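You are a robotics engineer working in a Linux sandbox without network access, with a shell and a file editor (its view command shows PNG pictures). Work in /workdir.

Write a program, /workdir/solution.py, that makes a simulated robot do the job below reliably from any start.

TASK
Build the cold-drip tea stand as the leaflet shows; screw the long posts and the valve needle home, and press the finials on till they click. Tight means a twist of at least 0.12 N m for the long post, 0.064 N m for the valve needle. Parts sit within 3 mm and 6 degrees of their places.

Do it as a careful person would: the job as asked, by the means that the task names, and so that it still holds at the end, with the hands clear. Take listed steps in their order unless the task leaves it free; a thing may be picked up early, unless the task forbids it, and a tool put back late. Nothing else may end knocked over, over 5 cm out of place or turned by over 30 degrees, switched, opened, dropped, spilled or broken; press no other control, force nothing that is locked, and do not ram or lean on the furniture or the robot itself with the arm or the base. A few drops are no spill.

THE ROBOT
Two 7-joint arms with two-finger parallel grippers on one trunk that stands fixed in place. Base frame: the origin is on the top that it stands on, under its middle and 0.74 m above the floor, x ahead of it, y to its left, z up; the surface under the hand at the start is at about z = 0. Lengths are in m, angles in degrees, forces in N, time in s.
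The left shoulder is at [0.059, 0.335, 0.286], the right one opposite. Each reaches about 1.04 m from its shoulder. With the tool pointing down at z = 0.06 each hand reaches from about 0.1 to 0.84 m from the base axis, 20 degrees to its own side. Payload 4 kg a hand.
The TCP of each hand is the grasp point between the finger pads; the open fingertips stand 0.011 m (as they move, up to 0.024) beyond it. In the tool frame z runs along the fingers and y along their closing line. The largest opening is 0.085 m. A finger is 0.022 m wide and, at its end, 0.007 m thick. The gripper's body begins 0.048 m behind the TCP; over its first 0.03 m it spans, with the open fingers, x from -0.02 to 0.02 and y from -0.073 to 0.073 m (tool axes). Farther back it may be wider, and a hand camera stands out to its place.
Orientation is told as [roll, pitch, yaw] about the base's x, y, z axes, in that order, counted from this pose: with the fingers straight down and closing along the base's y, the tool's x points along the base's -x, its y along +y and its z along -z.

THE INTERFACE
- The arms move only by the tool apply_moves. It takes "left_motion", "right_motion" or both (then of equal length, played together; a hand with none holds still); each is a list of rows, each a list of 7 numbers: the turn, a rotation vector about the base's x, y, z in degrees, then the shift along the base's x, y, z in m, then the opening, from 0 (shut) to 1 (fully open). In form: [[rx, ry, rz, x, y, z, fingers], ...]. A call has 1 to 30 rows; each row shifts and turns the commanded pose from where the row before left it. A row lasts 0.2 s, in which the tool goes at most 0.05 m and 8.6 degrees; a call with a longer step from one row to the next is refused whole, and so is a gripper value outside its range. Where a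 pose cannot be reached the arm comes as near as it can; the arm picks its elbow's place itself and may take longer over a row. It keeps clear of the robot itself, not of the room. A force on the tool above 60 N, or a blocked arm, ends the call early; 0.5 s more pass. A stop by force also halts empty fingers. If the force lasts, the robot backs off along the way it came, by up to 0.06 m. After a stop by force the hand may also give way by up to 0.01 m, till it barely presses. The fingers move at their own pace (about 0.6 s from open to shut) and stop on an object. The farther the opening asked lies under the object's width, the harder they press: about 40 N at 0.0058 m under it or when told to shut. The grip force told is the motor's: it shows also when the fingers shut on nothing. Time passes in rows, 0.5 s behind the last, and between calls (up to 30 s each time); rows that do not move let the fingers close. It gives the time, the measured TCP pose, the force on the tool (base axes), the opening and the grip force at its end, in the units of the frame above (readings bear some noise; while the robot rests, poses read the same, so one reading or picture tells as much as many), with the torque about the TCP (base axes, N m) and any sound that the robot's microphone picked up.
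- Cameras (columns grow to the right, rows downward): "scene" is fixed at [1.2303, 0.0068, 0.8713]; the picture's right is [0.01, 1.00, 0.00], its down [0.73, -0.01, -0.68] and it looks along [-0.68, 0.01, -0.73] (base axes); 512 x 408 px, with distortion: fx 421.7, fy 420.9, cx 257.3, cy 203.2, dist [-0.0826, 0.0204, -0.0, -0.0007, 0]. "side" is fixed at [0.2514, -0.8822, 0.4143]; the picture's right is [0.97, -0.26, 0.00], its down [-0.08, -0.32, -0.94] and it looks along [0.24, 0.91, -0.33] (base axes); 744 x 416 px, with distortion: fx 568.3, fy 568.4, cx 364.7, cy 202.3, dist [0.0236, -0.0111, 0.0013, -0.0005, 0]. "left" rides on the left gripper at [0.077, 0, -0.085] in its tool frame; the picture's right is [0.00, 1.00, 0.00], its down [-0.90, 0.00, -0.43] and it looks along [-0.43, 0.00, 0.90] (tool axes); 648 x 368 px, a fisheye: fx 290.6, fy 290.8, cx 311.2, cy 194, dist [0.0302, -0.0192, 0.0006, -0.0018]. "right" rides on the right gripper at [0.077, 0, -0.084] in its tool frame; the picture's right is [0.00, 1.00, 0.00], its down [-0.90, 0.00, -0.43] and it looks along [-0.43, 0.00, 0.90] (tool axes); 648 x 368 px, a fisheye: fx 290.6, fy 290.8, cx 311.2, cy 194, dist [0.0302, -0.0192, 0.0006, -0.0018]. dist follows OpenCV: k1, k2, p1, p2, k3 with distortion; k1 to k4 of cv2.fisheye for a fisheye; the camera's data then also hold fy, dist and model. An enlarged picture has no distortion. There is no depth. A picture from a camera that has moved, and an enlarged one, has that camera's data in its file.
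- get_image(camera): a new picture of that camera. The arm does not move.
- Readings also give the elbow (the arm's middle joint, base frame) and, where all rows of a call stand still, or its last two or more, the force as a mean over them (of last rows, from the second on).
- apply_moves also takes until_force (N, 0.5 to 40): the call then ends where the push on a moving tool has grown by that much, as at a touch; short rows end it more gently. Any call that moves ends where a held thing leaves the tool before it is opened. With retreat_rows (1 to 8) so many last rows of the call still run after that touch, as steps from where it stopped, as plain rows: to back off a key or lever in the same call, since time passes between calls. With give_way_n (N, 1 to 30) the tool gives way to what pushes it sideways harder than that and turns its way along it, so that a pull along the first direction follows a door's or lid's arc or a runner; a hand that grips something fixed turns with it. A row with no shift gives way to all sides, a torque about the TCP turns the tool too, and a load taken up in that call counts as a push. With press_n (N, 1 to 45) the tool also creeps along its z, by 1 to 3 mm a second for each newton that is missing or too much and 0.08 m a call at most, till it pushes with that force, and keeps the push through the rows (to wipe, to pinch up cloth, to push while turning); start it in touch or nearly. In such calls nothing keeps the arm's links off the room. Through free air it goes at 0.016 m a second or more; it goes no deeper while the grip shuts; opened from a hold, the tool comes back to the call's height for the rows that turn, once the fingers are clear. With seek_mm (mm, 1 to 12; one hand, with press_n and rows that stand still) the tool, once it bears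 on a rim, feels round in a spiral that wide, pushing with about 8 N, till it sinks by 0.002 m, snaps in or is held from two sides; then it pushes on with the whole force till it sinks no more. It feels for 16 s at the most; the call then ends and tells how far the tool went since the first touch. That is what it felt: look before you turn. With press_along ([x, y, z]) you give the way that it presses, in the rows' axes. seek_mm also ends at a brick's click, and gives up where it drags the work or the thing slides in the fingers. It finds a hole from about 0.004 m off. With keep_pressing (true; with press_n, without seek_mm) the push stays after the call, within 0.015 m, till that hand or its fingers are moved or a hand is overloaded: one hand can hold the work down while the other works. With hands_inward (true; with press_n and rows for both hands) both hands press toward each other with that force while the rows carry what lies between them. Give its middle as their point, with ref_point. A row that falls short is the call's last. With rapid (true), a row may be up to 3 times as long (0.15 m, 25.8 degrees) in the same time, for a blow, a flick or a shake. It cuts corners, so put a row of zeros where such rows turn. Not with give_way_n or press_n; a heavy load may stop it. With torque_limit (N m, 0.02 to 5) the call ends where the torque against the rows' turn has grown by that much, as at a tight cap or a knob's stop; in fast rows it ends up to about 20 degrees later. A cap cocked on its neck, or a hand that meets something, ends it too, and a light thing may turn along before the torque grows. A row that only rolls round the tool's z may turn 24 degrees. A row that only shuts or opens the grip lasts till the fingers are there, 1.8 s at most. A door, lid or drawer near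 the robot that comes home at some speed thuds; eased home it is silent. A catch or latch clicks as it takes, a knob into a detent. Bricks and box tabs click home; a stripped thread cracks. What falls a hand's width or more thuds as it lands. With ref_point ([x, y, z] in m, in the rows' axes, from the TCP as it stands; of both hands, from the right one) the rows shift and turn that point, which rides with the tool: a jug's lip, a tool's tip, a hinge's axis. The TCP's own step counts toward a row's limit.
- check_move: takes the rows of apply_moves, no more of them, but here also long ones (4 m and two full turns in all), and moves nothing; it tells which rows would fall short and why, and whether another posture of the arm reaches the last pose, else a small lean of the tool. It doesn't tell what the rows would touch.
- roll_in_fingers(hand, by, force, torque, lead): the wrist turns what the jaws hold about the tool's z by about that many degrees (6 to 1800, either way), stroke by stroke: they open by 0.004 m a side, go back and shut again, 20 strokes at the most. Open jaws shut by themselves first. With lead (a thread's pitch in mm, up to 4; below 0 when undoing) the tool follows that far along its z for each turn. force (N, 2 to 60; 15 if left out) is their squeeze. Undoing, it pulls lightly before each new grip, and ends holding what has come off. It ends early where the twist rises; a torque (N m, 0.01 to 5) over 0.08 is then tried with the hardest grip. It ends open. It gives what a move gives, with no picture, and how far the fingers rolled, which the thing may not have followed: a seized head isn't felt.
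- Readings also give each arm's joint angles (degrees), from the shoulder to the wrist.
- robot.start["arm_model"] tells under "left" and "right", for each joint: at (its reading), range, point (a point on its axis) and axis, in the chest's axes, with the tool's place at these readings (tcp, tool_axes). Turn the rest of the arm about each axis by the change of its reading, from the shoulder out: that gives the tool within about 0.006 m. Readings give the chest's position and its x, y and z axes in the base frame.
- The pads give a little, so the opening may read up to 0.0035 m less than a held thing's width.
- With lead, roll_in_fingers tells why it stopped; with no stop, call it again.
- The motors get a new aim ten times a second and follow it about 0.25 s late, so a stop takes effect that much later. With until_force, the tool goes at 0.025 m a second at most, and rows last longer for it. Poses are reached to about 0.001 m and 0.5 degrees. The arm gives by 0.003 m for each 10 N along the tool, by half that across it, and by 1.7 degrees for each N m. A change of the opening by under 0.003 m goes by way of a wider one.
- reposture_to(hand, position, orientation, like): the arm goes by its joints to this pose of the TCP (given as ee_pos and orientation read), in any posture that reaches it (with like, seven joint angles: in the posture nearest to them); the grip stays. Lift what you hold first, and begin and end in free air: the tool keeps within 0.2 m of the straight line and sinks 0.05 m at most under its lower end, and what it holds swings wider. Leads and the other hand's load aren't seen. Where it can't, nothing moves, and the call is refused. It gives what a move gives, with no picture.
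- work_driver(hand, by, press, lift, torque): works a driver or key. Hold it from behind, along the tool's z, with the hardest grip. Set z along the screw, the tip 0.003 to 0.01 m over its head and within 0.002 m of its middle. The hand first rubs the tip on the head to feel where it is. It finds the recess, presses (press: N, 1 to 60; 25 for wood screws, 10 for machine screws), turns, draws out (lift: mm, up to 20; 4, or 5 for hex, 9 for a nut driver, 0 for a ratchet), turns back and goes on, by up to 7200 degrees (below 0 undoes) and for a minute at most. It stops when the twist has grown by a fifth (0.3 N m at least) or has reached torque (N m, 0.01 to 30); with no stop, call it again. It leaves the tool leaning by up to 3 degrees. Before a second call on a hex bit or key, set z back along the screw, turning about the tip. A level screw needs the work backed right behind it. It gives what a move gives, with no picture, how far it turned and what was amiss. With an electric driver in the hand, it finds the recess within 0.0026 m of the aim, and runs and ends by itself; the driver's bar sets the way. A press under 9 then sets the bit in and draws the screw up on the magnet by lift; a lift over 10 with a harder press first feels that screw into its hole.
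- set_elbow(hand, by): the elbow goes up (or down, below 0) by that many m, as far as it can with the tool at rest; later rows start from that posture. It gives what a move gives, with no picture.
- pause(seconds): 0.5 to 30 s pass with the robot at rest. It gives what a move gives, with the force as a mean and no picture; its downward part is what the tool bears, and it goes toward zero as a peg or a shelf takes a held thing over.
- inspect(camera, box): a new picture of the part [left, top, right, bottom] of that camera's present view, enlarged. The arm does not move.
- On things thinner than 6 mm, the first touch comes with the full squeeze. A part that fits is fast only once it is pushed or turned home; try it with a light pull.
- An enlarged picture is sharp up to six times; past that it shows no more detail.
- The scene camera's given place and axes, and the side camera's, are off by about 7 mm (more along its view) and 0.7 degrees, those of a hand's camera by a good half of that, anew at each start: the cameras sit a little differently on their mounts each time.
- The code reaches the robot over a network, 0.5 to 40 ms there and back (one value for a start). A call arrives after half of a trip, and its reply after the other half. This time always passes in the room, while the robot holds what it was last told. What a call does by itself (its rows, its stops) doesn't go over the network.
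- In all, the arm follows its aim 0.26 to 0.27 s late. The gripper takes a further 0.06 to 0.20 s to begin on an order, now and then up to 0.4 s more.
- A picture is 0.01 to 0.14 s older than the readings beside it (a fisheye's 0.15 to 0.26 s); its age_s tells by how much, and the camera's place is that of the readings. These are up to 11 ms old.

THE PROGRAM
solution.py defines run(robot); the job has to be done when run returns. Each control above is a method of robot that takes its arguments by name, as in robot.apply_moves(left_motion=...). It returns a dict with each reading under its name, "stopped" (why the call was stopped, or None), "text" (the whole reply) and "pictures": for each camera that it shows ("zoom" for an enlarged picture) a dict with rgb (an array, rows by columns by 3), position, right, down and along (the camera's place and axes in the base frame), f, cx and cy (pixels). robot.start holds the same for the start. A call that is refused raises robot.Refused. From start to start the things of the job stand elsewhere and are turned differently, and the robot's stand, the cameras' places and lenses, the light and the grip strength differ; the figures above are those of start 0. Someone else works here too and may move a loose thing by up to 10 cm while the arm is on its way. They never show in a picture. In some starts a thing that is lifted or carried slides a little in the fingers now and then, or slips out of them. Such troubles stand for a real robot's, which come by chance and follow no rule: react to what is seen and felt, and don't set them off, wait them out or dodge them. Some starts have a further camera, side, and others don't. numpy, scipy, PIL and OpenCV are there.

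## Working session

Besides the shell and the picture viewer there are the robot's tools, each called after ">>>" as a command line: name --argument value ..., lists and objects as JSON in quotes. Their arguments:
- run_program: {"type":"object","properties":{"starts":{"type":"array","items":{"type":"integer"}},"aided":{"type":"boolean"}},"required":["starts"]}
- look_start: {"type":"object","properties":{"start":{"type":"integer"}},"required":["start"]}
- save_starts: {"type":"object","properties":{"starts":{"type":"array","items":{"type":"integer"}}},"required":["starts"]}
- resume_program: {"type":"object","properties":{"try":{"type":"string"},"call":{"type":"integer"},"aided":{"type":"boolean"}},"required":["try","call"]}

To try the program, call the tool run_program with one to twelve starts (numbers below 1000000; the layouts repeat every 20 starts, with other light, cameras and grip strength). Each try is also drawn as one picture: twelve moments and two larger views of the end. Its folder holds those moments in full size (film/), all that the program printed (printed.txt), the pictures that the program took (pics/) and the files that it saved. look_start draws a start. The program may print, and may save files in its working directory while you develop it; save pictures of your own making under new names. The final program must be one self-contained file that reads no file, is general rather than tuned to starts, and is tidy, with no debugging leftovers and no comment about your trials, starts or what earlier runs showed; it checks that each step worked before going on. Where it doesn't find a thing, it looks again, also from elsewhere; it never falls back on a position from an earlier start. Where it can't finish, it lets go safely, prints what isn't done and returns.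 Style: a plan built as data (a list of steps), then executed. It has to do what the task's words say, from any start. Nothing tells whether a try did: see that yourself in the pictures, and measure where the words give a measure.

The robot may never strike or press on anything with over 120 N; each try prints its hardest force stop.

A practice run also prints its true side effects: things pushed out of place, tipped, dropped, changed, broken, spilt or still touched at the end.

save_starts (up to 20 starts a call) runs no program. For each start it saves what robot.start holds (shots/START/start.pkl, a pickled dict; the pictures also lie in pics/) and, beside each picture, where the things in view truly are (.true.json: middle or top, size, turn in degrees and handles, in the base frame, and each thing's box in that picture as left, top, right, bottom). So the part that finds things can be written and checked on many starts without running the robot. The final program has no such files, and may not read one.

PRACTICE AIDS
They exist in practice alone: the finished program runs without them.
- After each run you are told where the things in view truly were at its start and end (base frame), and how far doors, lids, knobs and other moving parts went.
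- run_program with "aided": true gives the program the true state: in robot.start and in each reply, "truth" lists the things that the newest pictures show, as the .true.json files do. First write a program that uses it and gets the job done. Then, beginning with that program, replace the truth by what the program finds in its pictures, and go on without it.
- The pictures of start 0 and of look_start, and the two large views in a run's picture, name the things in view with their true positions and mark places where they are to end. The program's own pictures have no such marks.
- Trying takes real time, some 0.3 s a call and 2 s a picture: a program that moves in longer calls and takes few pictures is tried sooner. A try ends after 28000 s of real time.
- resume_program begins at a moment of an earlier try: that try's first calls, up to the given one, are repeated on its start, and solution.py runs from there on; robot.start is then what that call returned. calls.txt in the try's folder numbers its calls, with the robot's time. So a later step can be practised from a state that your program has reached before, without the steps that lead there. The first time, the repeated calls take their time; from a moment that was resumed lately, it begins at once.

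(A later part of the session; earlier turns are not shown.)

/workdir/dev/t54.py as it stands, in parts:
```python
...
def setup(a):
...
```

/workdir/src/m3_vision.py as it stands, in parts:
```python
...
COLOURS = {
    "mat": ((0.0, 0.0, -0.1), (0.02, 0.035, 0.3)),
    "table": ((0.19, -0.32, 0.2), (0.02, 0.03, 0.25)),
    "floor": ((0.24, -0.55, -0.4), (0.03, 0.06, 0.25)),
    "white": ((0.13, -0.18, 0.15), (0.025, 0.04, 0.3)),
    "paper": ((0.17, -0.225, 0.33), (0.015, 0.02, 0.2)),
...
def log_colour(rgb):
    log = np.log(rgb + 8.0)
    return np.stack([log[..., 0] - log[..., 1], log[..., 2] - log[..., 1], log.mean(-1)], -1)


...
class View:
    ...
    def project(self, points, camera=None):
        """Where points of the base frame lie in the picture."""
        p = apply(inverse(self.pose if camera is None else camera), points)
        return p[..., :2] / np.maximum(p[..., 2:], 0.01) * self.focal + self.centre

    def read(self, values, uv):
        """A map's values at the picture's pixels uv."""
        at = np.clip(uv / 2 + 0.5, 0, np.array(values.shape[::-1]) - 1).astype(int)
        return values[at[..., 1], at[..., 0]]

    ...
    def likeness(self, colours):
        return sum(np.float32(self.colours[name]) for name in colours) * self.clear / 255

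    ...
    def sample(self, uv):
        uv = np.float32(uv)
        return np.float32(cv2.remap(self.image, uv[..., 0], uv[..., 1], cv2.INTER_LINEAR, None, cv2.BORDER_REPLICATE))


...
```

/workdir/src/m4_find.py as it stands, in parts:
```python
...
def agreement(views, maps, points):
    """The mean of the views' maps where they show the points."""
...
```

```bash
cd /workdir && cat > dev/t55.py <<'E'
exec(open('/workdir/dev/t54.py').read().split("if sys.argv[0].endswith('t54")[0])
for a in ['252:276','252:359','256:317','256:400','250:315','248:326','271:259']:
    name,s,solids,T=setup(a); t=T[0]; c=np.array(t['centre'])
    pts=c+np.array([[x,y,z] for x in (-.012,0,.012) for y in (-.012,0,.012) for z in (-.015,0,.015)])
    share={k:agreement(s.views,[v.likeness([k]) for v in s.views],pts).mean() for k in COLOURS}
    seen=np.concatenate([log_colour(v.sample(v.project(pts)[None])[0])-v.camera.mat_colour for v in s.views])
    print(a,name,{k:round(float(v),2) for k,v in share.items() if v>.03},np.percentile(seen,[10,50,90],axis=0).T.round(2).tolist())
E
python3 dev/t55.py
```

```text
252:276 beaker {'table': 0.1, 'white': 0.2, 'paper': 0.16, 'steel': 0.05, 'glossy wood': 0.08, 'shaded wood': 0.26, 'dark wood': 0.05} [[0.14, 0.2, 0.33], [-0.43, -0.27, -0.2], [-0.51, -0.09, 0.16]]
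252:359 beaker {'table': 0.11, 'white': 0.29, 'paper': 0.16, 'steel': 0.04, 'glossy wood': 0.05, 'shaded wood': 0.22} [[0.14, 0.18, 0.33], [-0.45, -0.25, -0.2], [-0.51, -0.0, 0.39]]
256:317 beaker {'table': 0.04, 'white': 0.21, 'paper': 0.47, 'steel': 0.03, 'wood': 0.04, 'shaded wood': 0.08, 'dark wood': 0.04} [[0.15, 0.16, 0.33], [-0.42, -0.23, -0.2], [-0.35, 0.11, 0.43]]
256:400 beaker {'white': 0.24, 'paper': 0.21, 'black': 0.04, 'steel': 0.09, 'wood': 0.05, 'shaded wood': 0.11, 'dark wood': 0.14} [[0.14, 0.16, 0.39], [-0.51, -0.22, -0.19], [-0.79, -0.17, 0.27]]
250:315 beaker {'table': 0.03, 'white': 0.24, 'black': 0.25, 'steel': 0.35, 'dark wood': 0.05} [[0.12, 0.13, 0.16], [-0.28, -0.2, -0.18], [-0.79, -0.46, -0.15]]
248:326 beaker {'white': 0.47, 'paper': 0.08, 'black': 0.11, 'steel': 0.22, 'dark wood': 0.05} [[0.13, 0.14, 0.16], [-0.24, -0.22, -0.2], [-0.77, -0.14, 0.07]]
271:259 beaker {'white': 0.73, 'paper': 0.13, 'black': 0.03, 'steel': 0.05} [[0.13, 0.14, 0.15], [-0.22, -0.2, -0.19], [-0.17, 0.11, 0.44]]
```

```bash
cd /workdir; wc -l src/*.py; cat build.sh; cat src/m4_find.py
```

```text
   102 src/m0_head.py
   190 src/m1_shapes.py
    95 src/m2_parts.py
    64 src/m2b_hand.py
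   305 src/m3_vision.py
   416 src/m4_find.py
   253 src/m5_arm.py
   188 src/m6_ways.py
   227 src/m7_cell.py
   318 src/m8_handle.py
   366 src/m9_build.py
  2524 total
#!/bin/bash
# build.sh            -> final solution.py
# build.sh dev [k=v]  -> with the logging harness (RESUME=path STOP=n)
cd /workdir
python3 - "$@" <<'P'
import glob,sys
parts=[open(f).read().strip('\n') for f in sorted(glob.glob('src/m*.py'))]
text='\n\n\n'.join(parts)+'\n'
if len(sys.argv)>1:
    cfg=dict(a.split('=',1) for a in sys.argv[2:])
    text+='\n\nCFG = '+repr(cfg)+'\n'+open('dev/harness.py').read()
    if 'EXTRA' in cfg: text+='\n'+open(cfg['EXTRA']).read()
open('solution.py','w').write(text)
compile(text,'solution.py','exec'); print(text.count('\n'),'lines')
P
# ---------------------------------------------------------------- finding things

MAT_TOP = 0.010
RAIL = 0.010  # the height of the rails on which the shelves are laid out
SURE, PLAIN = 0.38, 0.55  # scores from which a find is believed, and from which it is beyond doubt
LOOKALIKES = {"short post": "long post"}  # a part, and the larger one on which its shape fits too
PILLARS = np.array([[0.06, 0.33], [0.06, -0.33], [0.0, 0.0]])
WORK_AREA = np.array([[0.0, -0.55], [1.02, 0.62]])


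def cells(low, high, step):
    """A grid of (x, y) points."""
    return np.stack(np.meshgrid(*(np.arange(a, b, step) for a, b in zip(low, high)), indexing="ij"), -1)


def at_height(xy, z):
    return np.concatenate([xy, np.broadcast_to(z, xy.shape[:-1])[..., None]], -1)


def agreement(views, maps, points):
    """The mean of the views' maps where they show the points."""
    total = weight = 0.0
    for view, values in zip(views, maps):
        uv = view.project(points)
        shown = view.shows(uv)
        total, weight = total + shown * view.read(values, uv), weight + shown
    return total / (weight + 0.1)


def flat_agreement(views, maps, grid, z):
    """The same for a whole grid at the height z."""
    total = sum(view.lay_flat(values, grid, z) for view, values in zip(views, maps))
    return total / (sum(view.lay_flat(view.clear, grid, z) for view in views) + np.float32(0.1))


def colour_fit(shape, views, place):
    """How far the views show the shape's colours where it would be."""
    return np.concatenate([agreement(views, [view.likeness(look) for view in views], apply(place, points))
                           for look, points in shape.swatches.items()]).mean()


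def certainty(shape, views, fit):
    """How surely the views show the shape where it was fitted, by its edges and its colours."""
    return fit.quality * np.sqrt(max(colour_fit(shape, views, fit.place), 0.3))


def contrast(views, maps, boards, half, widths):
    """For each pose of a board of that half size: how much higher the maps are just inside its border than outside."""
    line, ones = np.linspace(-1, 1, 14), np.ones(14)
    border = np.concatenate([np.c_[line, ones], np.c_[line, -ones], np.c_[ones, line], np.c_[-ones, line]])
    rings = at_height(np.array([border * (half + side * w * MM) for w in widths for side in (-1, 1)]), 0.0)
    points = np.array([apply(board, rings) for board in boards])
    return agreement(views, maps, points).mean(2) @ np.resize([1, -1], len(rings)) / len(widths)


def climb(merit, state):
    """The best merit near the state, found by steps of about 1, and the state that has it."""
    options = {"initial_simplex": np.vstack([state, state + np.eye(len(state))]), "xatol": 0.05}
    best = minimize(lambda s: -merit(s), state, method="Nelder-Mead", options=options)
    return -best.fun, best.x


class Table:
    """The table's top and the blue mat on it."""

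    STEP = 0.002

    def __init__(self, views):
        grid = cells(*WORK_AREA, self.STEP)
        blue = flat_agreement(views, [v.likeness(["mat"]) for v in views], grid, MAT_TOP)
        points = grid[self.largest_patch(blue > 0.5)]
        yaw = cv2.minAreaRect(np.float32(points))[2]
        low, high = np.percentile(points @ turn("z", yaw)[:2, :2], [0.3, 99.7], axis=0)
        maps = [cv2.GaussianBlur(v.likeness(["mat"]) - v.likeness(["table"]), (0, 0), 1) for v in views]

        def mat(state):
            """The mat's pose and half size, with its sides and its turn changed by the state."""
            ends = np.array([low, high]) + state[:4].reshape(2, 2) * 0.004
            return turn("z", yaw + state[4] / 2) @ shift(*ends.mean(0), MAT_TOP), (ends[1] - ends[0]) / 2

        _, best = climb(lambda s: contrast(views, maps, [mat(s)[0]], mat(s)[1], [2, 5])[0], np.zeros(5))
        self.mat, self.half = mat(best)
        top = flat_agreement(views, [v.likeness(["mat", "table", "paper"]) for v in views], grid, 0.0)
        corners = cv2.convexHull(np.float32(grid[self.largest_patch(top > 0.6)]))[:, 0]
        self.inward = unit(np.roll(corners, -1, 0) - corners)[:, ::-1] * [-1, 1]
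        self.edges = np.sum(corners * self.inward, 1)
        self.bare = np.any([v.lay_flat(v.likeness(["mat"]), grid, MAT_TOP) > 0.45 for v in views], 0) & (blue > 0.2)
        slab = Shape(Solid(rod(1, -30, 0), ("mat",), core=self.half / MM - 1))
        self.things = [Thing("table", np.eye(4), margin=0.0), Thing("mat", self.mat, slab, margin=0.0)]

    @staticmethod
    def largest_patch(mask):
        solid = cv2.morphologyEx(np.uint8(mask), cv2.MORPH_OPEN, np.ones((7, 7), np.uint8))
        _, labels, stats, _ = cv2.connectedComponentsWithStats(cv2.dilate(solid, np.ones((15, 15), np.uint8)))
        return (labels == 1 + stats[1:, cv2.CC_STAT_AREA].argmax()) & (solid > 0)

    def inset(self, xy):
        """How far inside the mat's border the points lie."""
        return np.min(self.half - np.abs((xy - self.mat[:2, 3]) @ self.mat[:2, :2]), -1)

    def account_for(self, thing):
        """Counts the mat under and next to a thing that is known as bare."""
        grid = cells(*WORK_AREA, self.STEP)
        near = thing.shape.gap(apply(inverse(thing.pose), at_height(grid, MAT_TOP + MM))) < 0.014
        self.bare |= near & (self.inset(grid) > 0)

    def is_bare(self, xy):
        """Which of the points are on the mat and were seen with nothing unknown on them."""
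        cell = np.clip(np.round((xy - WORK_AREA[0]) / self.STEP).astype(int), 0, np.array(self.bare.shape) - 1)
        return self.bare[cell[..., 0], cell[..., 1]]

    def outward(self, xy):
        """The way out over the mat's nearest border."""
        local = (xy - self.mat[:2, 3]) @ self.mat[:2, :2]
        side = np.argmin(self.half - np.abs(local))
        return self.mat[:3, side] * np.sign(local[side])

    def bears(self, xy):
        """Which of the points are places where a part could lie."""
        on_top = np.all(xy @ self.inward.T - self.edges > -0.01, -1)
        return on_top & (np.linalg.norm(xy[..., None, :] - PILLARS, axis=-1).min(-1) > 0.06)

    def off_the_brink(self, xy):
        """The way in from the table's nearest edge, and how far the point is short of a safe distance from it."""
        gaps = self.inward @ xy - self.edges
        return np.r_[self.inward[gaps.argmin()], 0], 0.13 - gaps.min()


def find_leaflet(views):
    """The leaflet's leaning board, or None."""
    maps = [cv2.GaussianBlur(v.likeness(["paper"]) - v.likeness(["table", "mat", "floor"]), (0, 0), 1.5) for v in views]
    half = SHAPES["leaflet"].solids[0].core
    lean = shift(z=0.002) @ turn("x", 60) @ shift(y=half[1])

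    def board(state):
        return standing([*state[:2] / 100, 0], state[2]) @ lean

    spots, guesses = cells((0.05, -0.5), (0.9, 0.6), 0.015).reshape(-1, 2), []
    for yaw in range(0, 360, 5):
        behind, turned = turn("z", yaw)[:2, 1], turn("z", yaw) @ lean
        feet = spots[spots @ behind < 0.15]
        feet = feet[agreement(views, maps, at_height(feet + behind * 0.02, 0.035)) > 0]
        if len(feet):
            scores = contrast(views, maps, [moved(turned, [*foot, 0]) for foot in feet], half, [18, 60])
            guesses.append((scores.max(), np.r_[feet[scores.argmax()] * 100, yaw]))
    fits = [climb(lambda s: contrast(views, maps, [board(s)], half, [4, 12])[0], state)
            for _, state in sorted(guesses, key=lambda guess: -guess[0])[:6]]
    score, state = max(fits, key=lambda fit: fit[0], default=(0, None))
    return Thing("leaflet", board(state), margin=4 * MM, score=score) if score > 0.25 else None


def lies(name):
    """The ways in which the part may lie: its axes, and how unusual that is."""
    if name in OBLONG:
        return [(turn("z", yaw), 0.0) for yaw in range(0, 180, 5)]
    if name == "coaster":
        return [(np.eye(4), 0.0)]
    odd = {"lid": (), "spreader": (30, 130), "strainer": (76,), "finial": (30, 90, 158)}.get(name, (30, 60, 90))
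    inverted = [] if "post" in name else [(turn("x", 180), 0.15 if name == "beaker" else 0.05)]
    return [(np.eye(4), 0.0), *inverted,
            *((turn("z", yaw) @ turn("y", tilt), 0.04 if tilt > 70 else 0.08)
              for tilt in odd for yaw in range(0, 360, 15))]


def settled(shape, place, floor):
    """The pose raised or lowered till the part's lowest point is at the height of floor."""
    return moved(place, UP * (floor - apply(place, shape.point)[:, 2].min()))


def tipped(shape, place, axis, degrees):
    """The pose turned about the part's middle."""
    middle = apply(place, shape.middle)
    return shift(*middle) @ turn(axis, degrees) @ shift(*-middle) @ place


class Rest(NamedTuple):
    """A way for a part to rest: its pose, the height of its floor, how unusual it is, and how surely it is seen."""
    place: np.ndarray = None
    floor: float = 0.0
    level: bool = True
    unusual: float = 0.0
    score: float = 0.0


def surest(rests):
    return max([Rest(), *rests], key=attrgetter("score"))


class Search:
    """Looks for parts that lie on the table, over a region; what is found is not taken for another part again."""

    def __init__(self, views, table, low, high, step, built):
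        self.views, self.table, self.step = views, table, step
        self.grid = cells(low, high, step)
        self.on_mat = table.inset(self.grid) > 0
        self.possible = np.float32([table.bears(row) for row in self.grid]) * self.nearness(self.grid)
        self.claimed = [np.zeros_like(view.clear) for view in views]
        self.taken, self.screens = set(built), [(thing.shape, thing.pose) for thing in built]

    def nearness(self, xy):
        """Parts are less likely far from the mat."""
        return np.clip(1.4 + 4 * self.table.inset(xy), 0.4, 1)

    def claim(self, thing):
        """Leaves the pixels of a known thing out of further searches."""
        self.taken.add(thing)
        for solid in thing.shape.solids:
            if not solid.hole:
                points = apply(thing.pose, solid.edges()[:, 0])
                for view, mask in zip(self.views, self.claimed):
                    view.paint(mask, points, 1, 2)

    def maps(self, name):
        """For each look of the part, a map for each view of where it shows."""
        return {look: [view.likeness(look) * (1 - np.float32(0.7) * mask)
                       for view, mask in zip(self.views, self.claimed)] for look in SHAPES[name].swatches}

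    def colour_peaks(self, name, maps):
        """Yields the poses in which the part's colours fit best: score, spot, how unusual, pose."""
        shape, (rows, cols) = SHAPES[name], self.on_mat.shape
        pad = int(shape.reach / self.step) + 2

        @cache
        def layer(look, level):
            planes = [flat_agreement(self.views, maps[look], self.grid, floor + level * self.step)
                      for floor in (MAT_TOP, 0.0)]
            return np.pad(np.where(self.on_mat, *planes), pad)

        for axes, unusual in lies(name):
            place = settled(shape, axes @ shift(*-shape.middle), 0.005 if name == "shelf" else 0.0)
            swatches = [(look, *at) for look, points in shape.swatches.items()
                        for at in np.round(apply(place, points) / self.step).astype(int)]
            score = sum(layer(look, level)[pad + i:pad + i + rows, pad + j:pad + j + cols]
                        for look, i, j, level in swatches) * self.possible / len(swatches)
            for _ in range(4):
                i, j = np.unravel_index(score.argmax(), score.shape)
                yield score[i, j] - unusual, self.grid[i, j], unusual, moved(place, [*self.grid[i, j], 0])
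                score[max(i - 6, 0):i + 7, max(j - 6, 0):j + 7] = 0

    def guesses(self, name, maps, count, apart):
        """The best of the colour peaks, so many degrees apart where they are on the same spot."""
        peaks, chosen = sorted(self.colour_peaks(name, maps), key=lambda peak: -peak[0]), []
        for score, spot, unusual, place in peaks:
            peers = [c for c in chosen if bool(c[1]) == bool(unusual)]
            twins = [c for c in peers if np.linalg.norm(c[0] - spot) < 0.025]
            alike = any(angle(c[2][:3, 2], place[:3, 2]) < apart for c in twins)
            if score > max(0.12, 0.5 * peaks[0][0]) and len(peers) < (count if unusual else 3) and not alike:
                chosen.append((spot, unusual, place))
        return chosen

    def rests(self, name, spot, unusual, place):
        """The ways in which a guess may rest: beside the mat, on it, on rails, or across its border."""
        shape, inset = SHAPES[name], self.table.inset(spot)
        level = abs(place[2, 2]) > 0.99 and name != "needle"
        on_mat, beside = inset > -shape.radius - 0.005, inset < (0.005 if level else shape.radius)
        for floor in itertools.compress((0.0, MAT_TOP, MAT_TOP + RAIL), (beside, on_mat, name == "shelf")):
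            yield Rest(place, floor, level, unusual)
        if on_mat and inset < shape.radius and level:
            border = np.cross(UP, self.table.outward(spot))
            for tilt in (14, 27):
                yield Rest(tipped(shape, place, border, tilt), 0.0, False, unusual + 0.05)

    def refine(self, shape, rest, views, reach):
        """Fits the part to the edges in the views, as it rests on its floor."""
        give = 0 if rest.level else 8
        place = best_shift(shape, views, settled(shape, rest.place, rest.floor), np.eye(3), reach, self.screens)
        place = fit_pose(shape, views, place, [3, 3, give / 6, give, give, 8], screens=self.screens,
                         spreads=(reach / MM / 4, 2, 1.5) if give or shape.radius > 0.05 else (1.5,)).place
        place = settled(shape, place, rest.floor)
        fits = [fit_pose(shape, [view], place, [2, 2, give / 12, give / 3, give / 3, 2], spreads=(1.2, 0.8, 0.6),
                         screens=self.screens) for view in views]
        return Fit(fits[0].place, *np.mean([fit[1:] for fit in fits], 0))

    def judge(self, name, maps, rest, reach=0.008):
        """A way to rest as it fits the nearest views best, with its score from 0 to 1."""
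        shape = SHAPES[name]
        place = settled(shape, rest.place, rest.floor)
        views = sorted((view for view in self.views if view.frames(shape, place)),
                       key=lambda view: np.linalg.norm(view.eye - apply(place, shape.middle)))[:3]
        if not views:
            return Rest()
        place, quality, _ = self.refine(shape, rest, views, reach)
        if name in LOOKALIKES and quality > SURE:
            rival = self.refine(SHAPES[LOOKALIKES[name]], rest._replace(place=place), views, reach / 4)
            quality *= rival.quality < quality + 0.2
        colour = np.concatenate([agreement(self.views, maps[look], apply(place, points))
                                 for look, points in shape.swatches.items()]).mean()
        likely = (1 - rest.unusual) * self.nearness(place[:2, 3]) * self.plausible(name, place, rest.floor)
        return rest._replace(place=place, score=np.sqrt(colour) * quality * likely)

    def trials(self, name, maps, count, apart, reach, enough):
        """The ways to rest of the best guesses, judged till the score of one is enough."""
        trials = []
        for guess in self.guesses(name, maps, count, apart):
            if surest(trials).score <= enough:
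                trials += [self.judge(name, maps, rest, reach) for rest in self.rests(name, *guess)]
        return trials

    def find(self, name, reach=0.012):
        """How the part rests, as far as views from afar show it."""
        return surest(self.trials(name, self.maps(name), 6, 40, reach, 0.6))

    def study(self, name):
        """The same for close views, with more ways to lie."""
        shape, maps = SHAPES[name], self.maps(name)
        count, apart = (60, 10) if shape.reach < 0.03 else (12, 40)
        best = surest(self.trials(name, maps, count, apart, 0.008, 0.8))
        for degrees in (0, 10, -10, 10, -10, 0) if best.score <= 0.8 and not best.level else ():
            best = surest([best, self.judge(name, maps, best._replace(place=tipped(shape, best.place, "z", degrees)))])
        return best

    def assign(self, parts, least):
        """Finds the parts, the surest first, so that none is given the place of another."""
        queue = [(-1.0, k, part) for k, part in enumerate(parts)]
        while queue:
            before, k, part = heapq.heappop(queue)
            part.lose()
            place, *_, score = self.find(part.name)
            if score > least and (score > PLAIN or not queue or score >= -queue[0][0]):
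                part.pose, part.score = place, score
                self.claim(part)
            elif score > least or before == -1.0:
                heapq.heappush(queue, (-score, k, part))

    def plausible(self, name, place, floor):
        """Less than 1 for a pose that is inside the mat or another thing, or that hangs in the air."""
        shape, table = SHAPES[name], self.table
        inside, points = apply(place, np.concatenate(list(shape.swatches.values()))), apply(place, shape.point)
        clash = any(np.mean(t.shape.gap(apply(inverse(t.pose), inside)) < -MM) > 0.1 for t in self.taken)
        sunk = np.max(np.minimum(table.inset(points[:, :2]), MAT_TOP - points[:, 2])) > 0.005
        hangs = floor > 0 and table.inset(apply(place, shape.middle)[:2]) < -0.006
        return 0.0 if clash else 0.7 if sunk or hangs else 1.0


def leanings(name):
    """The part's axes for all the ways in which it may lean, some degrees apart."""
    apart, oblong = 12 if SHAPES[name].reach > 0.043 else 18, name in OBLONG
    return [turn("z", way) @ turn("y", tilt) @ turn("z", spin - way)
            for tilt in (range(0, 37, apart) if oblong else sorted({*range(0, 181, apart), 90}))
            for way in np.linspace(0, 360, int(360 * np.sin(np.radians(tilt)) / apart) + 1, endpoint=False)
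            for spin in range(0, 180 if oblong else 1, 10)]


class Hunt:
    """Looks in a search's views and region for a part that may lean on any of the things or lie on top of them."""

    STEP = 0.004

    def __init__(self, search, name, things):
        self.name, self.shape, self.things = name, SHAPES[name], things
        self.views, self.screens = search.views, search.screens
        self.heart = next(iter(self.shape.swatches.values())).mean(0)
        pad = int(np.linalg.norm(self.shape.point - self.heart, axis=1).max() / self.STEP) + 2
        grid = cells(search.grid[0, 0] - (pad + 4) * self.STEP, search.grid[-1, -1] + (pad + 4) * self.STEP, self.STEP)
        top = max([0.03, *(apply(place, shape.point)[:, 2].max() for shape, place in self.screens)])
        heights = np.arange(-pad, top / self.STEP + 2 * pad) * self.STEP
        self.origin = np.r_[grid[0, 0], heights[0]]
        self.gaps = np.dstack([np.float32(self.gap(at_height(grid, z))) for z in heights])
        self.colours = {look: np.dstack([flat_agreement(self.views, maps, grid, z) for z in heights])
                        for look, maps in search.maps(name).items()}
        body = next(iter(self.colours.values())) * (self.gaps > 0)
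        body = uniform_filter(body, min(int(1.4 * self.shape.radius / self.STEP), 9))[pad:-pad, pad:-pad, pad:-pad]
        self.spots = pad + np.argwhere(body > max(0.3 * body.max(), np.sort(body, None)[-20000:][0]))

    def gap(self, points):
        return np.min([thing.shape.gap(apply(inverse(thing.pose), points)) for thing in self.things], 0)

    def read(self, volume, spots, points):
        """For each of the spots, the volume's values at the points round it."""
        strides = np.array(volume.strides) // volume.itemsize
        return volume.ravel()[(spots @ strides)[:, None] + np.round(points / self.STEP).astype(int) @ strides]

    def peaks(self):
        """Yields (merit, pose) for the places where the part, leaning in each way, touches something and shows best."""
        shape, outline = self.shape, spread_out(self.shape.hull, 40)
        for axes in leanings(self.name):
            place = axes @ shift(*-self.heart)
            spots = self.spots[np.abs(self.read(self.gaps, self.spots, apply(place, outline)).min(1) - 3 * MM) < 9 * MM]
            if not len(spots):
                continue
            colour = np.hstack([self.read(self.colours[look], spots, apply(place, points))
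                                for look, points in shape.swatches.items()]).mean(1)
            best = np.argsort(-colour)[:3000 if abs(axes[2, 2]) > 0.999 and self.name not in OBLONG else 200]
            at = self.origin + spots[best] * self.STEP
            merit = np.sqrt(colour[best]) * edge_contrast(shape, self.views, moved(place, at[0]), at - at[0], 3 * MM, 0.15)
            for _ in range(3):
                yield merit.max(), moved(place, at[merit.argmax()])
                merit[np.linalg.norm(at - at[merit.argmax()], axis=1) < 0.012] = 0

    def judge(self, start):
        """The pose near start that fits the views best, with its score from 0 to 1."""
        shape = self.shape
        place = fit_pose(shape, self.views, start, [4, 4, 4, 10, 10, 10], spreads=(4, 3, 2, 1.5, 1),
                         screens=self.screens).place
        views = [view for view in self.views if view.frames(shape, place)]
        if len(views) < 2 or not -0.004 < self.gap(apply(place, shape.hull)).min() < 0.012:
            return Rest(place)
        fits = [fit_pose(shape, [view], place, [2, 2, 0.7, 2.5, 2.5, 2], spreads=(1.2, 0.8, 0.6), screens=self.screens)
                for view in views]
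        quality = np.average([fit.quality for fit in fits], weights=[fit.length + 1e-6 for fit in fits])
        likely = 0.9 - 0.1 * angle(place[:3, 2], UP) / 180
        return Rest(place, score=likely * certainty(shape, views, Fit(place, quality, 0.0)))

    def find(self):
        """How the part lies: the best of the peaks, or that one moved along itself or turned end for end."""
        shape, starts = self.shape, []
        marks = np.array([shape.middle, shape.middle + np.eye(3)[0 if self.name in OBLONG else 2] * 0.03])
        for _, place in sorted(self.peaks(), key=lambda peak: -peak[0]):
            if len(starts) < 24 and all(np.abs(apply(place - other, marks)).max() > 0.01 for other in starts):
                starts.append(place)
        rests = sorted(map(self.judge, starts), key=attrgetter("score"))[-3:]
        waist = shift(*self.heart)
        for place, *_ in list(rests):
            rests += [self.judge(best_shift(shape, self.views, place, place[:3, [0, 2]].T, shape.reach / 3, self.screens)),
                      self.judge(place @ waist @ turn("x", 180) @ inverse(waist))]
        return surest(rests)
```

```bash
cd /workdir; cat src/m7_cell.py
```

```text
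# ---------------------------------------------------------------- the work place

SEARCH_ORDER = ("plinth", "shelf", "dripper", "spreader", "needle", "coaster", "long post", "beaker", "lid",
                "short post", "strainer", "tank", "finial")
FAR_STATIONS = ((0.4, -90), (0.29, 0), (0.31, 90))
NEAR_STATIONS = ((0.17, 90), (0.17, 0), (0.17, -90))
STUDY_STATIONS = ((0.2, 0), (0.21, 70, 25), (0.21, 170, 25))
STAND_STATIONS = ((0.33, 0, 30), (0.33, 90, 30), (0.33, 180, 30), (0.33, -90, 30))
ABOVE_ALL = 0.46


class Bench:
    """What is known of the work place, and how the arms get about in it and look at it."""

    def __init__(self, robot):
        self.arms = [Arm(robot, hand) for hand in HANDS]
        self.table = self.leaflet = None
        self.loose, self.built, self.kept_free = [], [], []
        self.fixtures = [Thing("mast", np.eye(4)),
                         *(Thing("pillar", shift(*arm.model.shoulder[:2])) for arm in self.arms)]

    def things(self):
        """All that is known to stand on the table."""
        carried = [arm.load for arm in self.arms]
        return [t for t in (self.leaflet, *self.loose, *self.built, *self.fixtures)
                if t and t.score and t not in carried]

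    def near(self, part, reach):
        """The loose parts within reach of the part, which is the first of them."""
        gaps = {thing: np.linalg.norm(thing.middle - part.middle) for thing in self.loose if thing.score}
        return sorted((thing for thing in gaps if gaps[thing] < reach), key=gaps.get)

    def room(self, arm, without=None, others_home=True, slack=0.0):
        """What the arm has to keep clear of."""
        things = [t for t in self.things() if t is not without] + (self.table.things if self.table else [])
        for other in self.arms:
            if other is not arm:
                joints = other.HOME_JOINTS if others_home else other.joints
                hand = apply(other.model.forward(joints)[0], thinned(hand_cloud(85)[:, :3], 0.07))
                things += [Thing("joint", shift(*p), margin=0.01) for p in (*other.model.bones(joints), *hand)]
        return Room(things, slack)

    def move(self, arm, goal, then=()):
        """Takes the arm to goal by a free way, if there is one from which it can go on through the poses then."""
        room = self.room(arm, others_home=False)
        route = room.route(arm.model, arm.joints, arm.aim, goal, arm.cloud(), then, arm.can_follow)
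        if route:
            arm.travel(route[0])
        return bool(route)

    def park(self, arm):
        """Takes the arm home, where it is clear of the work; out of a tight spot by a step aside or from above."""
        room, cloud = self.room(arm, others_home=False), arm.cloud()

        def goes_home():
            return any(self.move(arm, arm.home @ turn("z", spin)) for spin in (0, 90, -90, 180))

        def goes_by(aside):
            first = room.route(arm.model, arm.joints, arm.aim, aside, cloud)
            onward = first and room.route(arm.model, first[1], aside, arm.home, cloud)
            return onward and self.move(arm, aside) and goes_home()

        if not (arm.is_home() or goes_home() or any(goes_by(aside) for aside in sidesteps(arm.aim))):
            arm.creep(moved(arm.aim, UP * max(ABOVE_ALL - arm.aim[2, 3], 0)))
            if not goes_home() and arm.tool[2, 3] < ABOVE_ALL - 0.02:
                raise Trouble(f"the {arm.hand} arm finds no way home")
        arm.unwind()

    def make_way_for(self, arm):
        for other in self.arms:
            if other is not arm:
                self.park(other)

    def view(self, arm, target, radius, tools):
        """A picture of the target from the best of the tool's poses, or None if the arm gets to none."""
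        room, cloud = self.room(arm), arm.cloud() + [0, 0, 0, 0.015]
        options = cheapest(tools, lambda tool: room.crowding([tool], cloud))
        for _, tool in itertools.islice(options, 12):
            self.make_way_for(arm)
            if self.move(arm, tool):
                return arm.look(target, radius)
        return None

    def views(self, arm, target, radius, stations, azimuth):
        """Pictures of the target from those of the stations (distance, turn, slant) that the arm gets to."""
        views = (self.view(arm, target, radius, viewpoints(arm, target, azimuth, *station)) for station in stations)
        return [view for view in views if view]

    def overview(self, round_):
        """Pictures of the whole work area, taken from other places in each round."""
        views = []
        for arm in sorted(self.arms, key=Arm.is_home):
            arm.opening = WIDEST if arm.aim[2, 3] > 0.3 else arm.opening
            azimuth, y = ((180, 0.18), (20, 0.12), (100, 0.26))[round_]
            for x in (0.2, 0.46, 0.72):
                views += self.views(arm, np.array([x, y * arm.side, 0]), 1.0, [(0.445, 0)], azimuth * arm.side)
        return views

    def get_bearings(self, names):
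        """Finds the mat, the leaflet and the plinth, calibrates the hands' cameras on it, and finds the parts."""
        for arm in self.arms:
            arm.rise_to(0.37)
        views = []
        for round_ in range(3):
            views += self.overview(round_)
            for arm in self.arms:
                arm.camera.mat_colour = mat_colour([view for view in views if view.camera is arm.camera])
            self.table, self.leaflet = Table(views), find_leaflet(views)
            place, *_, score = self.search(views, *WORK_AREA, step=0.006).find("plinth", reach=0.02)
            plinth = Thing("plinth", place)
            if self.leaflet and score > 0.15 and all(self.calibrate_on(arm, plinth, FAR_STATIONS) for arm in self.arms):
                break
        else:
            raise Trouble("the plinth or the leaflet is not to be seen")
        for view in views:
            view.mask_hand()
        self.table, self.leaflet = Table(views), find_leaflet(views) or self.leaflet
        self.loose = [plinth, *(Thing(name, score=0.0) for name in names if name != "plinth")]
        self.take_stock(views)
        for part in self.loose:
            part.known = part.score > SURE and part.stands_plainly
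            if part.score:
                self.table.account_for(part)
            if part.known and part.name == "needle":
                self.fixtures.append(Thing("holder", standing(part.pose[:3, 3])))

    def calibrate_on(self, arm, plinth, stations):
        """Learns how the arm's camera sits on its mount; returns whether it saw the plinth well enough."""
        views = self.views(arm, plinth.pose[:3, 3], 0.14, stations, heading(arm.home @ DOWN))
        if len(views) < 2:
            return False
        place = calibrate(arm.camera, views, best_shift(plinth.shape, views[:1], plinth.pose, np.eye(3), 0.02))
        if place is not None:
            plinth.pose = place
        return place is not None

    def search(self, views, low, high, step=0.004, known=()):
        """A search of that region of the table, which leaves out the leaflet, the stand and the known things."""
        search = Search(views, self.table, low, high, step, self.built)
        for thing in filter(None, (self.leaflet, *self.built, *known)):
            search.claim(thing)
        return search

    def take_stock(self, views=()):
        """Finds the loose parts that are lost or were moved, looking from more and more places."""
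        views = list(views)
        for round_ in range(3):
            if round_ or not views:
                views += self.overview(round_)
            lost = [part for part in self.loose
                    if round_ == 2 or part.score <= SURE or colour_fit(part.shape, views, part.pose) < 0.15]
            search = self.search(views, *WORK_AREA, known=[part for part in self.loose if part not in lost])
            search.assign(sorted(lost, key=lambda part: SEARCH_ORDER.index(part.name)), 0.5 * SURE)
            for part in lost:
                if 0 < part.score <= (SURE if part.tilt < 6 else PLAIN):
                    self.study(part)
            if all(part.score for part in self.loose):
                return

    def study(self, part, around=None, stations=STUDY_STATIONS):
        """Looks for a part closely, from several sides, where it was last seen or around another thing."""
        middle, reach, views = (around or part).middle, (around or part).shape.reach, []
        for arm in sorted(self.arms, key=lambda arm: np.linalg.norm(arm.model.shoulder - middle) + 0.3 * arm.is_home()):
            if len(views) < 2:
                views += self.views(arm, middle, reach + 0.04, stations, arm.azimuth)
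        part.lose()
        region = (middle[:2] - max(0.04, reach), middle[:2] + max(0.04, reach), 0.002)
        best = self.search(views, *region, [thing for thing in self.loose if thing.score > SURE]).study(part.name)
        for thing in self.built:
            if best.score <= PLAIN and thing.shape.radius > 0.025:
                best = surest([best, Search(views, Ledge.on(thing), *region, self.built).study(part.name)])
        if best.score > SURE:
            part.pose, part.score, part.known = best.place, best.score, True

    def confirm(self, arm, part):
        """Measures a part's place from just above it; returns whether it is there."""
        view = arm.look(part.middle, part.shape.reach + 0.02)
        screens = [(t.shape, t.pose) for t in self.things()
                   if t is not part and t.name in GRIPS and np.linalg.norm(t.middle - part.middle) < 0.2]
        give = 0 if part.tilt < 1 else 3
        place = best_shift(part.shape, [view], part.pose, np.eye(3), 0.008, screens)
        fit = fit_pose(part.shape, [view], place, [2, 2, 0.3, give, give, 2], screens=screens,
                       spreads=(2, 1.5, 1, 0.6, 0.4))
        part.known = certainty(part.shape, [view], fit) > SURE
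        if part.known:
            part.pose = fit.place
        return part.known

    def candidates(self, name):
        """The loose parts of that kind of which it is clear how they lie."""
        parts = [part for part in self.loose if part.name == name]
        for last in (False, True):
            if not all(part.score for part in parts):
                self.take_stock()
            for part in parts:
                if part.score and not any(twin.known for twin in parts):
                    self.study(part)
            known = [part for part in parts if part.known]
            if known and (last or all(part.score for part in parts)):
                return known
        raise Trouble("it is not to be seen")

    def free_spots(self, part, lie, suits=None):
        """Some places on the bare mat where the part could be set down with the axes lie: (cost, pose)."""
        lie = settled(part.shape, lie @ shift(*-part.shape.middle), MAT_TOP)
        room = Room([thing for thing in self.things() if thing is not part] + self.kept_free)
        body = apply(lie, part.shape.hull)
        cloud = np.c_[body, np.full(len(body), 0.018)]
        rim = cv2.convexHull(np.float32(body[:, :2]))
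        under = cells(body.min(0)[:2] - 0.004, body.max(0)[:2] + 0.004, 0.003).reshape(-1, 2)
        under = at_height(under[[cv2.pointPolygonTest(rim, tuple(p), True) > -0.004 for p in under]], MAT_TOP + MM)

        def blocked(place):
            return 0 if np.all(self.table.is_bare(apply(place, under)[:, :2])) else np.inf

        spots = cells(*WORK_AREA, 0.015).reshape(-1, 2)
        spots = spots[self.table.inset(spots) > 0.02]
        yaws = range(0, 360 if lie[2, 2] < 0.9 else 180 if part.name in OBLONG else 1, 15)
        options = [(8 * np.linalg.norm(spot - [0.42, 0]), standing([*spot, 0], yaw)) for spot in spots for yaw in yaws]
        found = []
        for cost, place in cheapest(options, blocked, lambda place: 2 * room.crowding([place], cloud)):
            fresh = all(distance(place, other) > 0.04 or angle(place[:3, 0], other[:3, 0]) > 25 for _, other in found)
            if fresh and (not suits or suits(place @ lie)):
                found.append((cost, place))
            if len(found) == (8 if len(yaws) == 1 else 20):
                break
        return [(cost, place @ lie) for cost, place in found]
```

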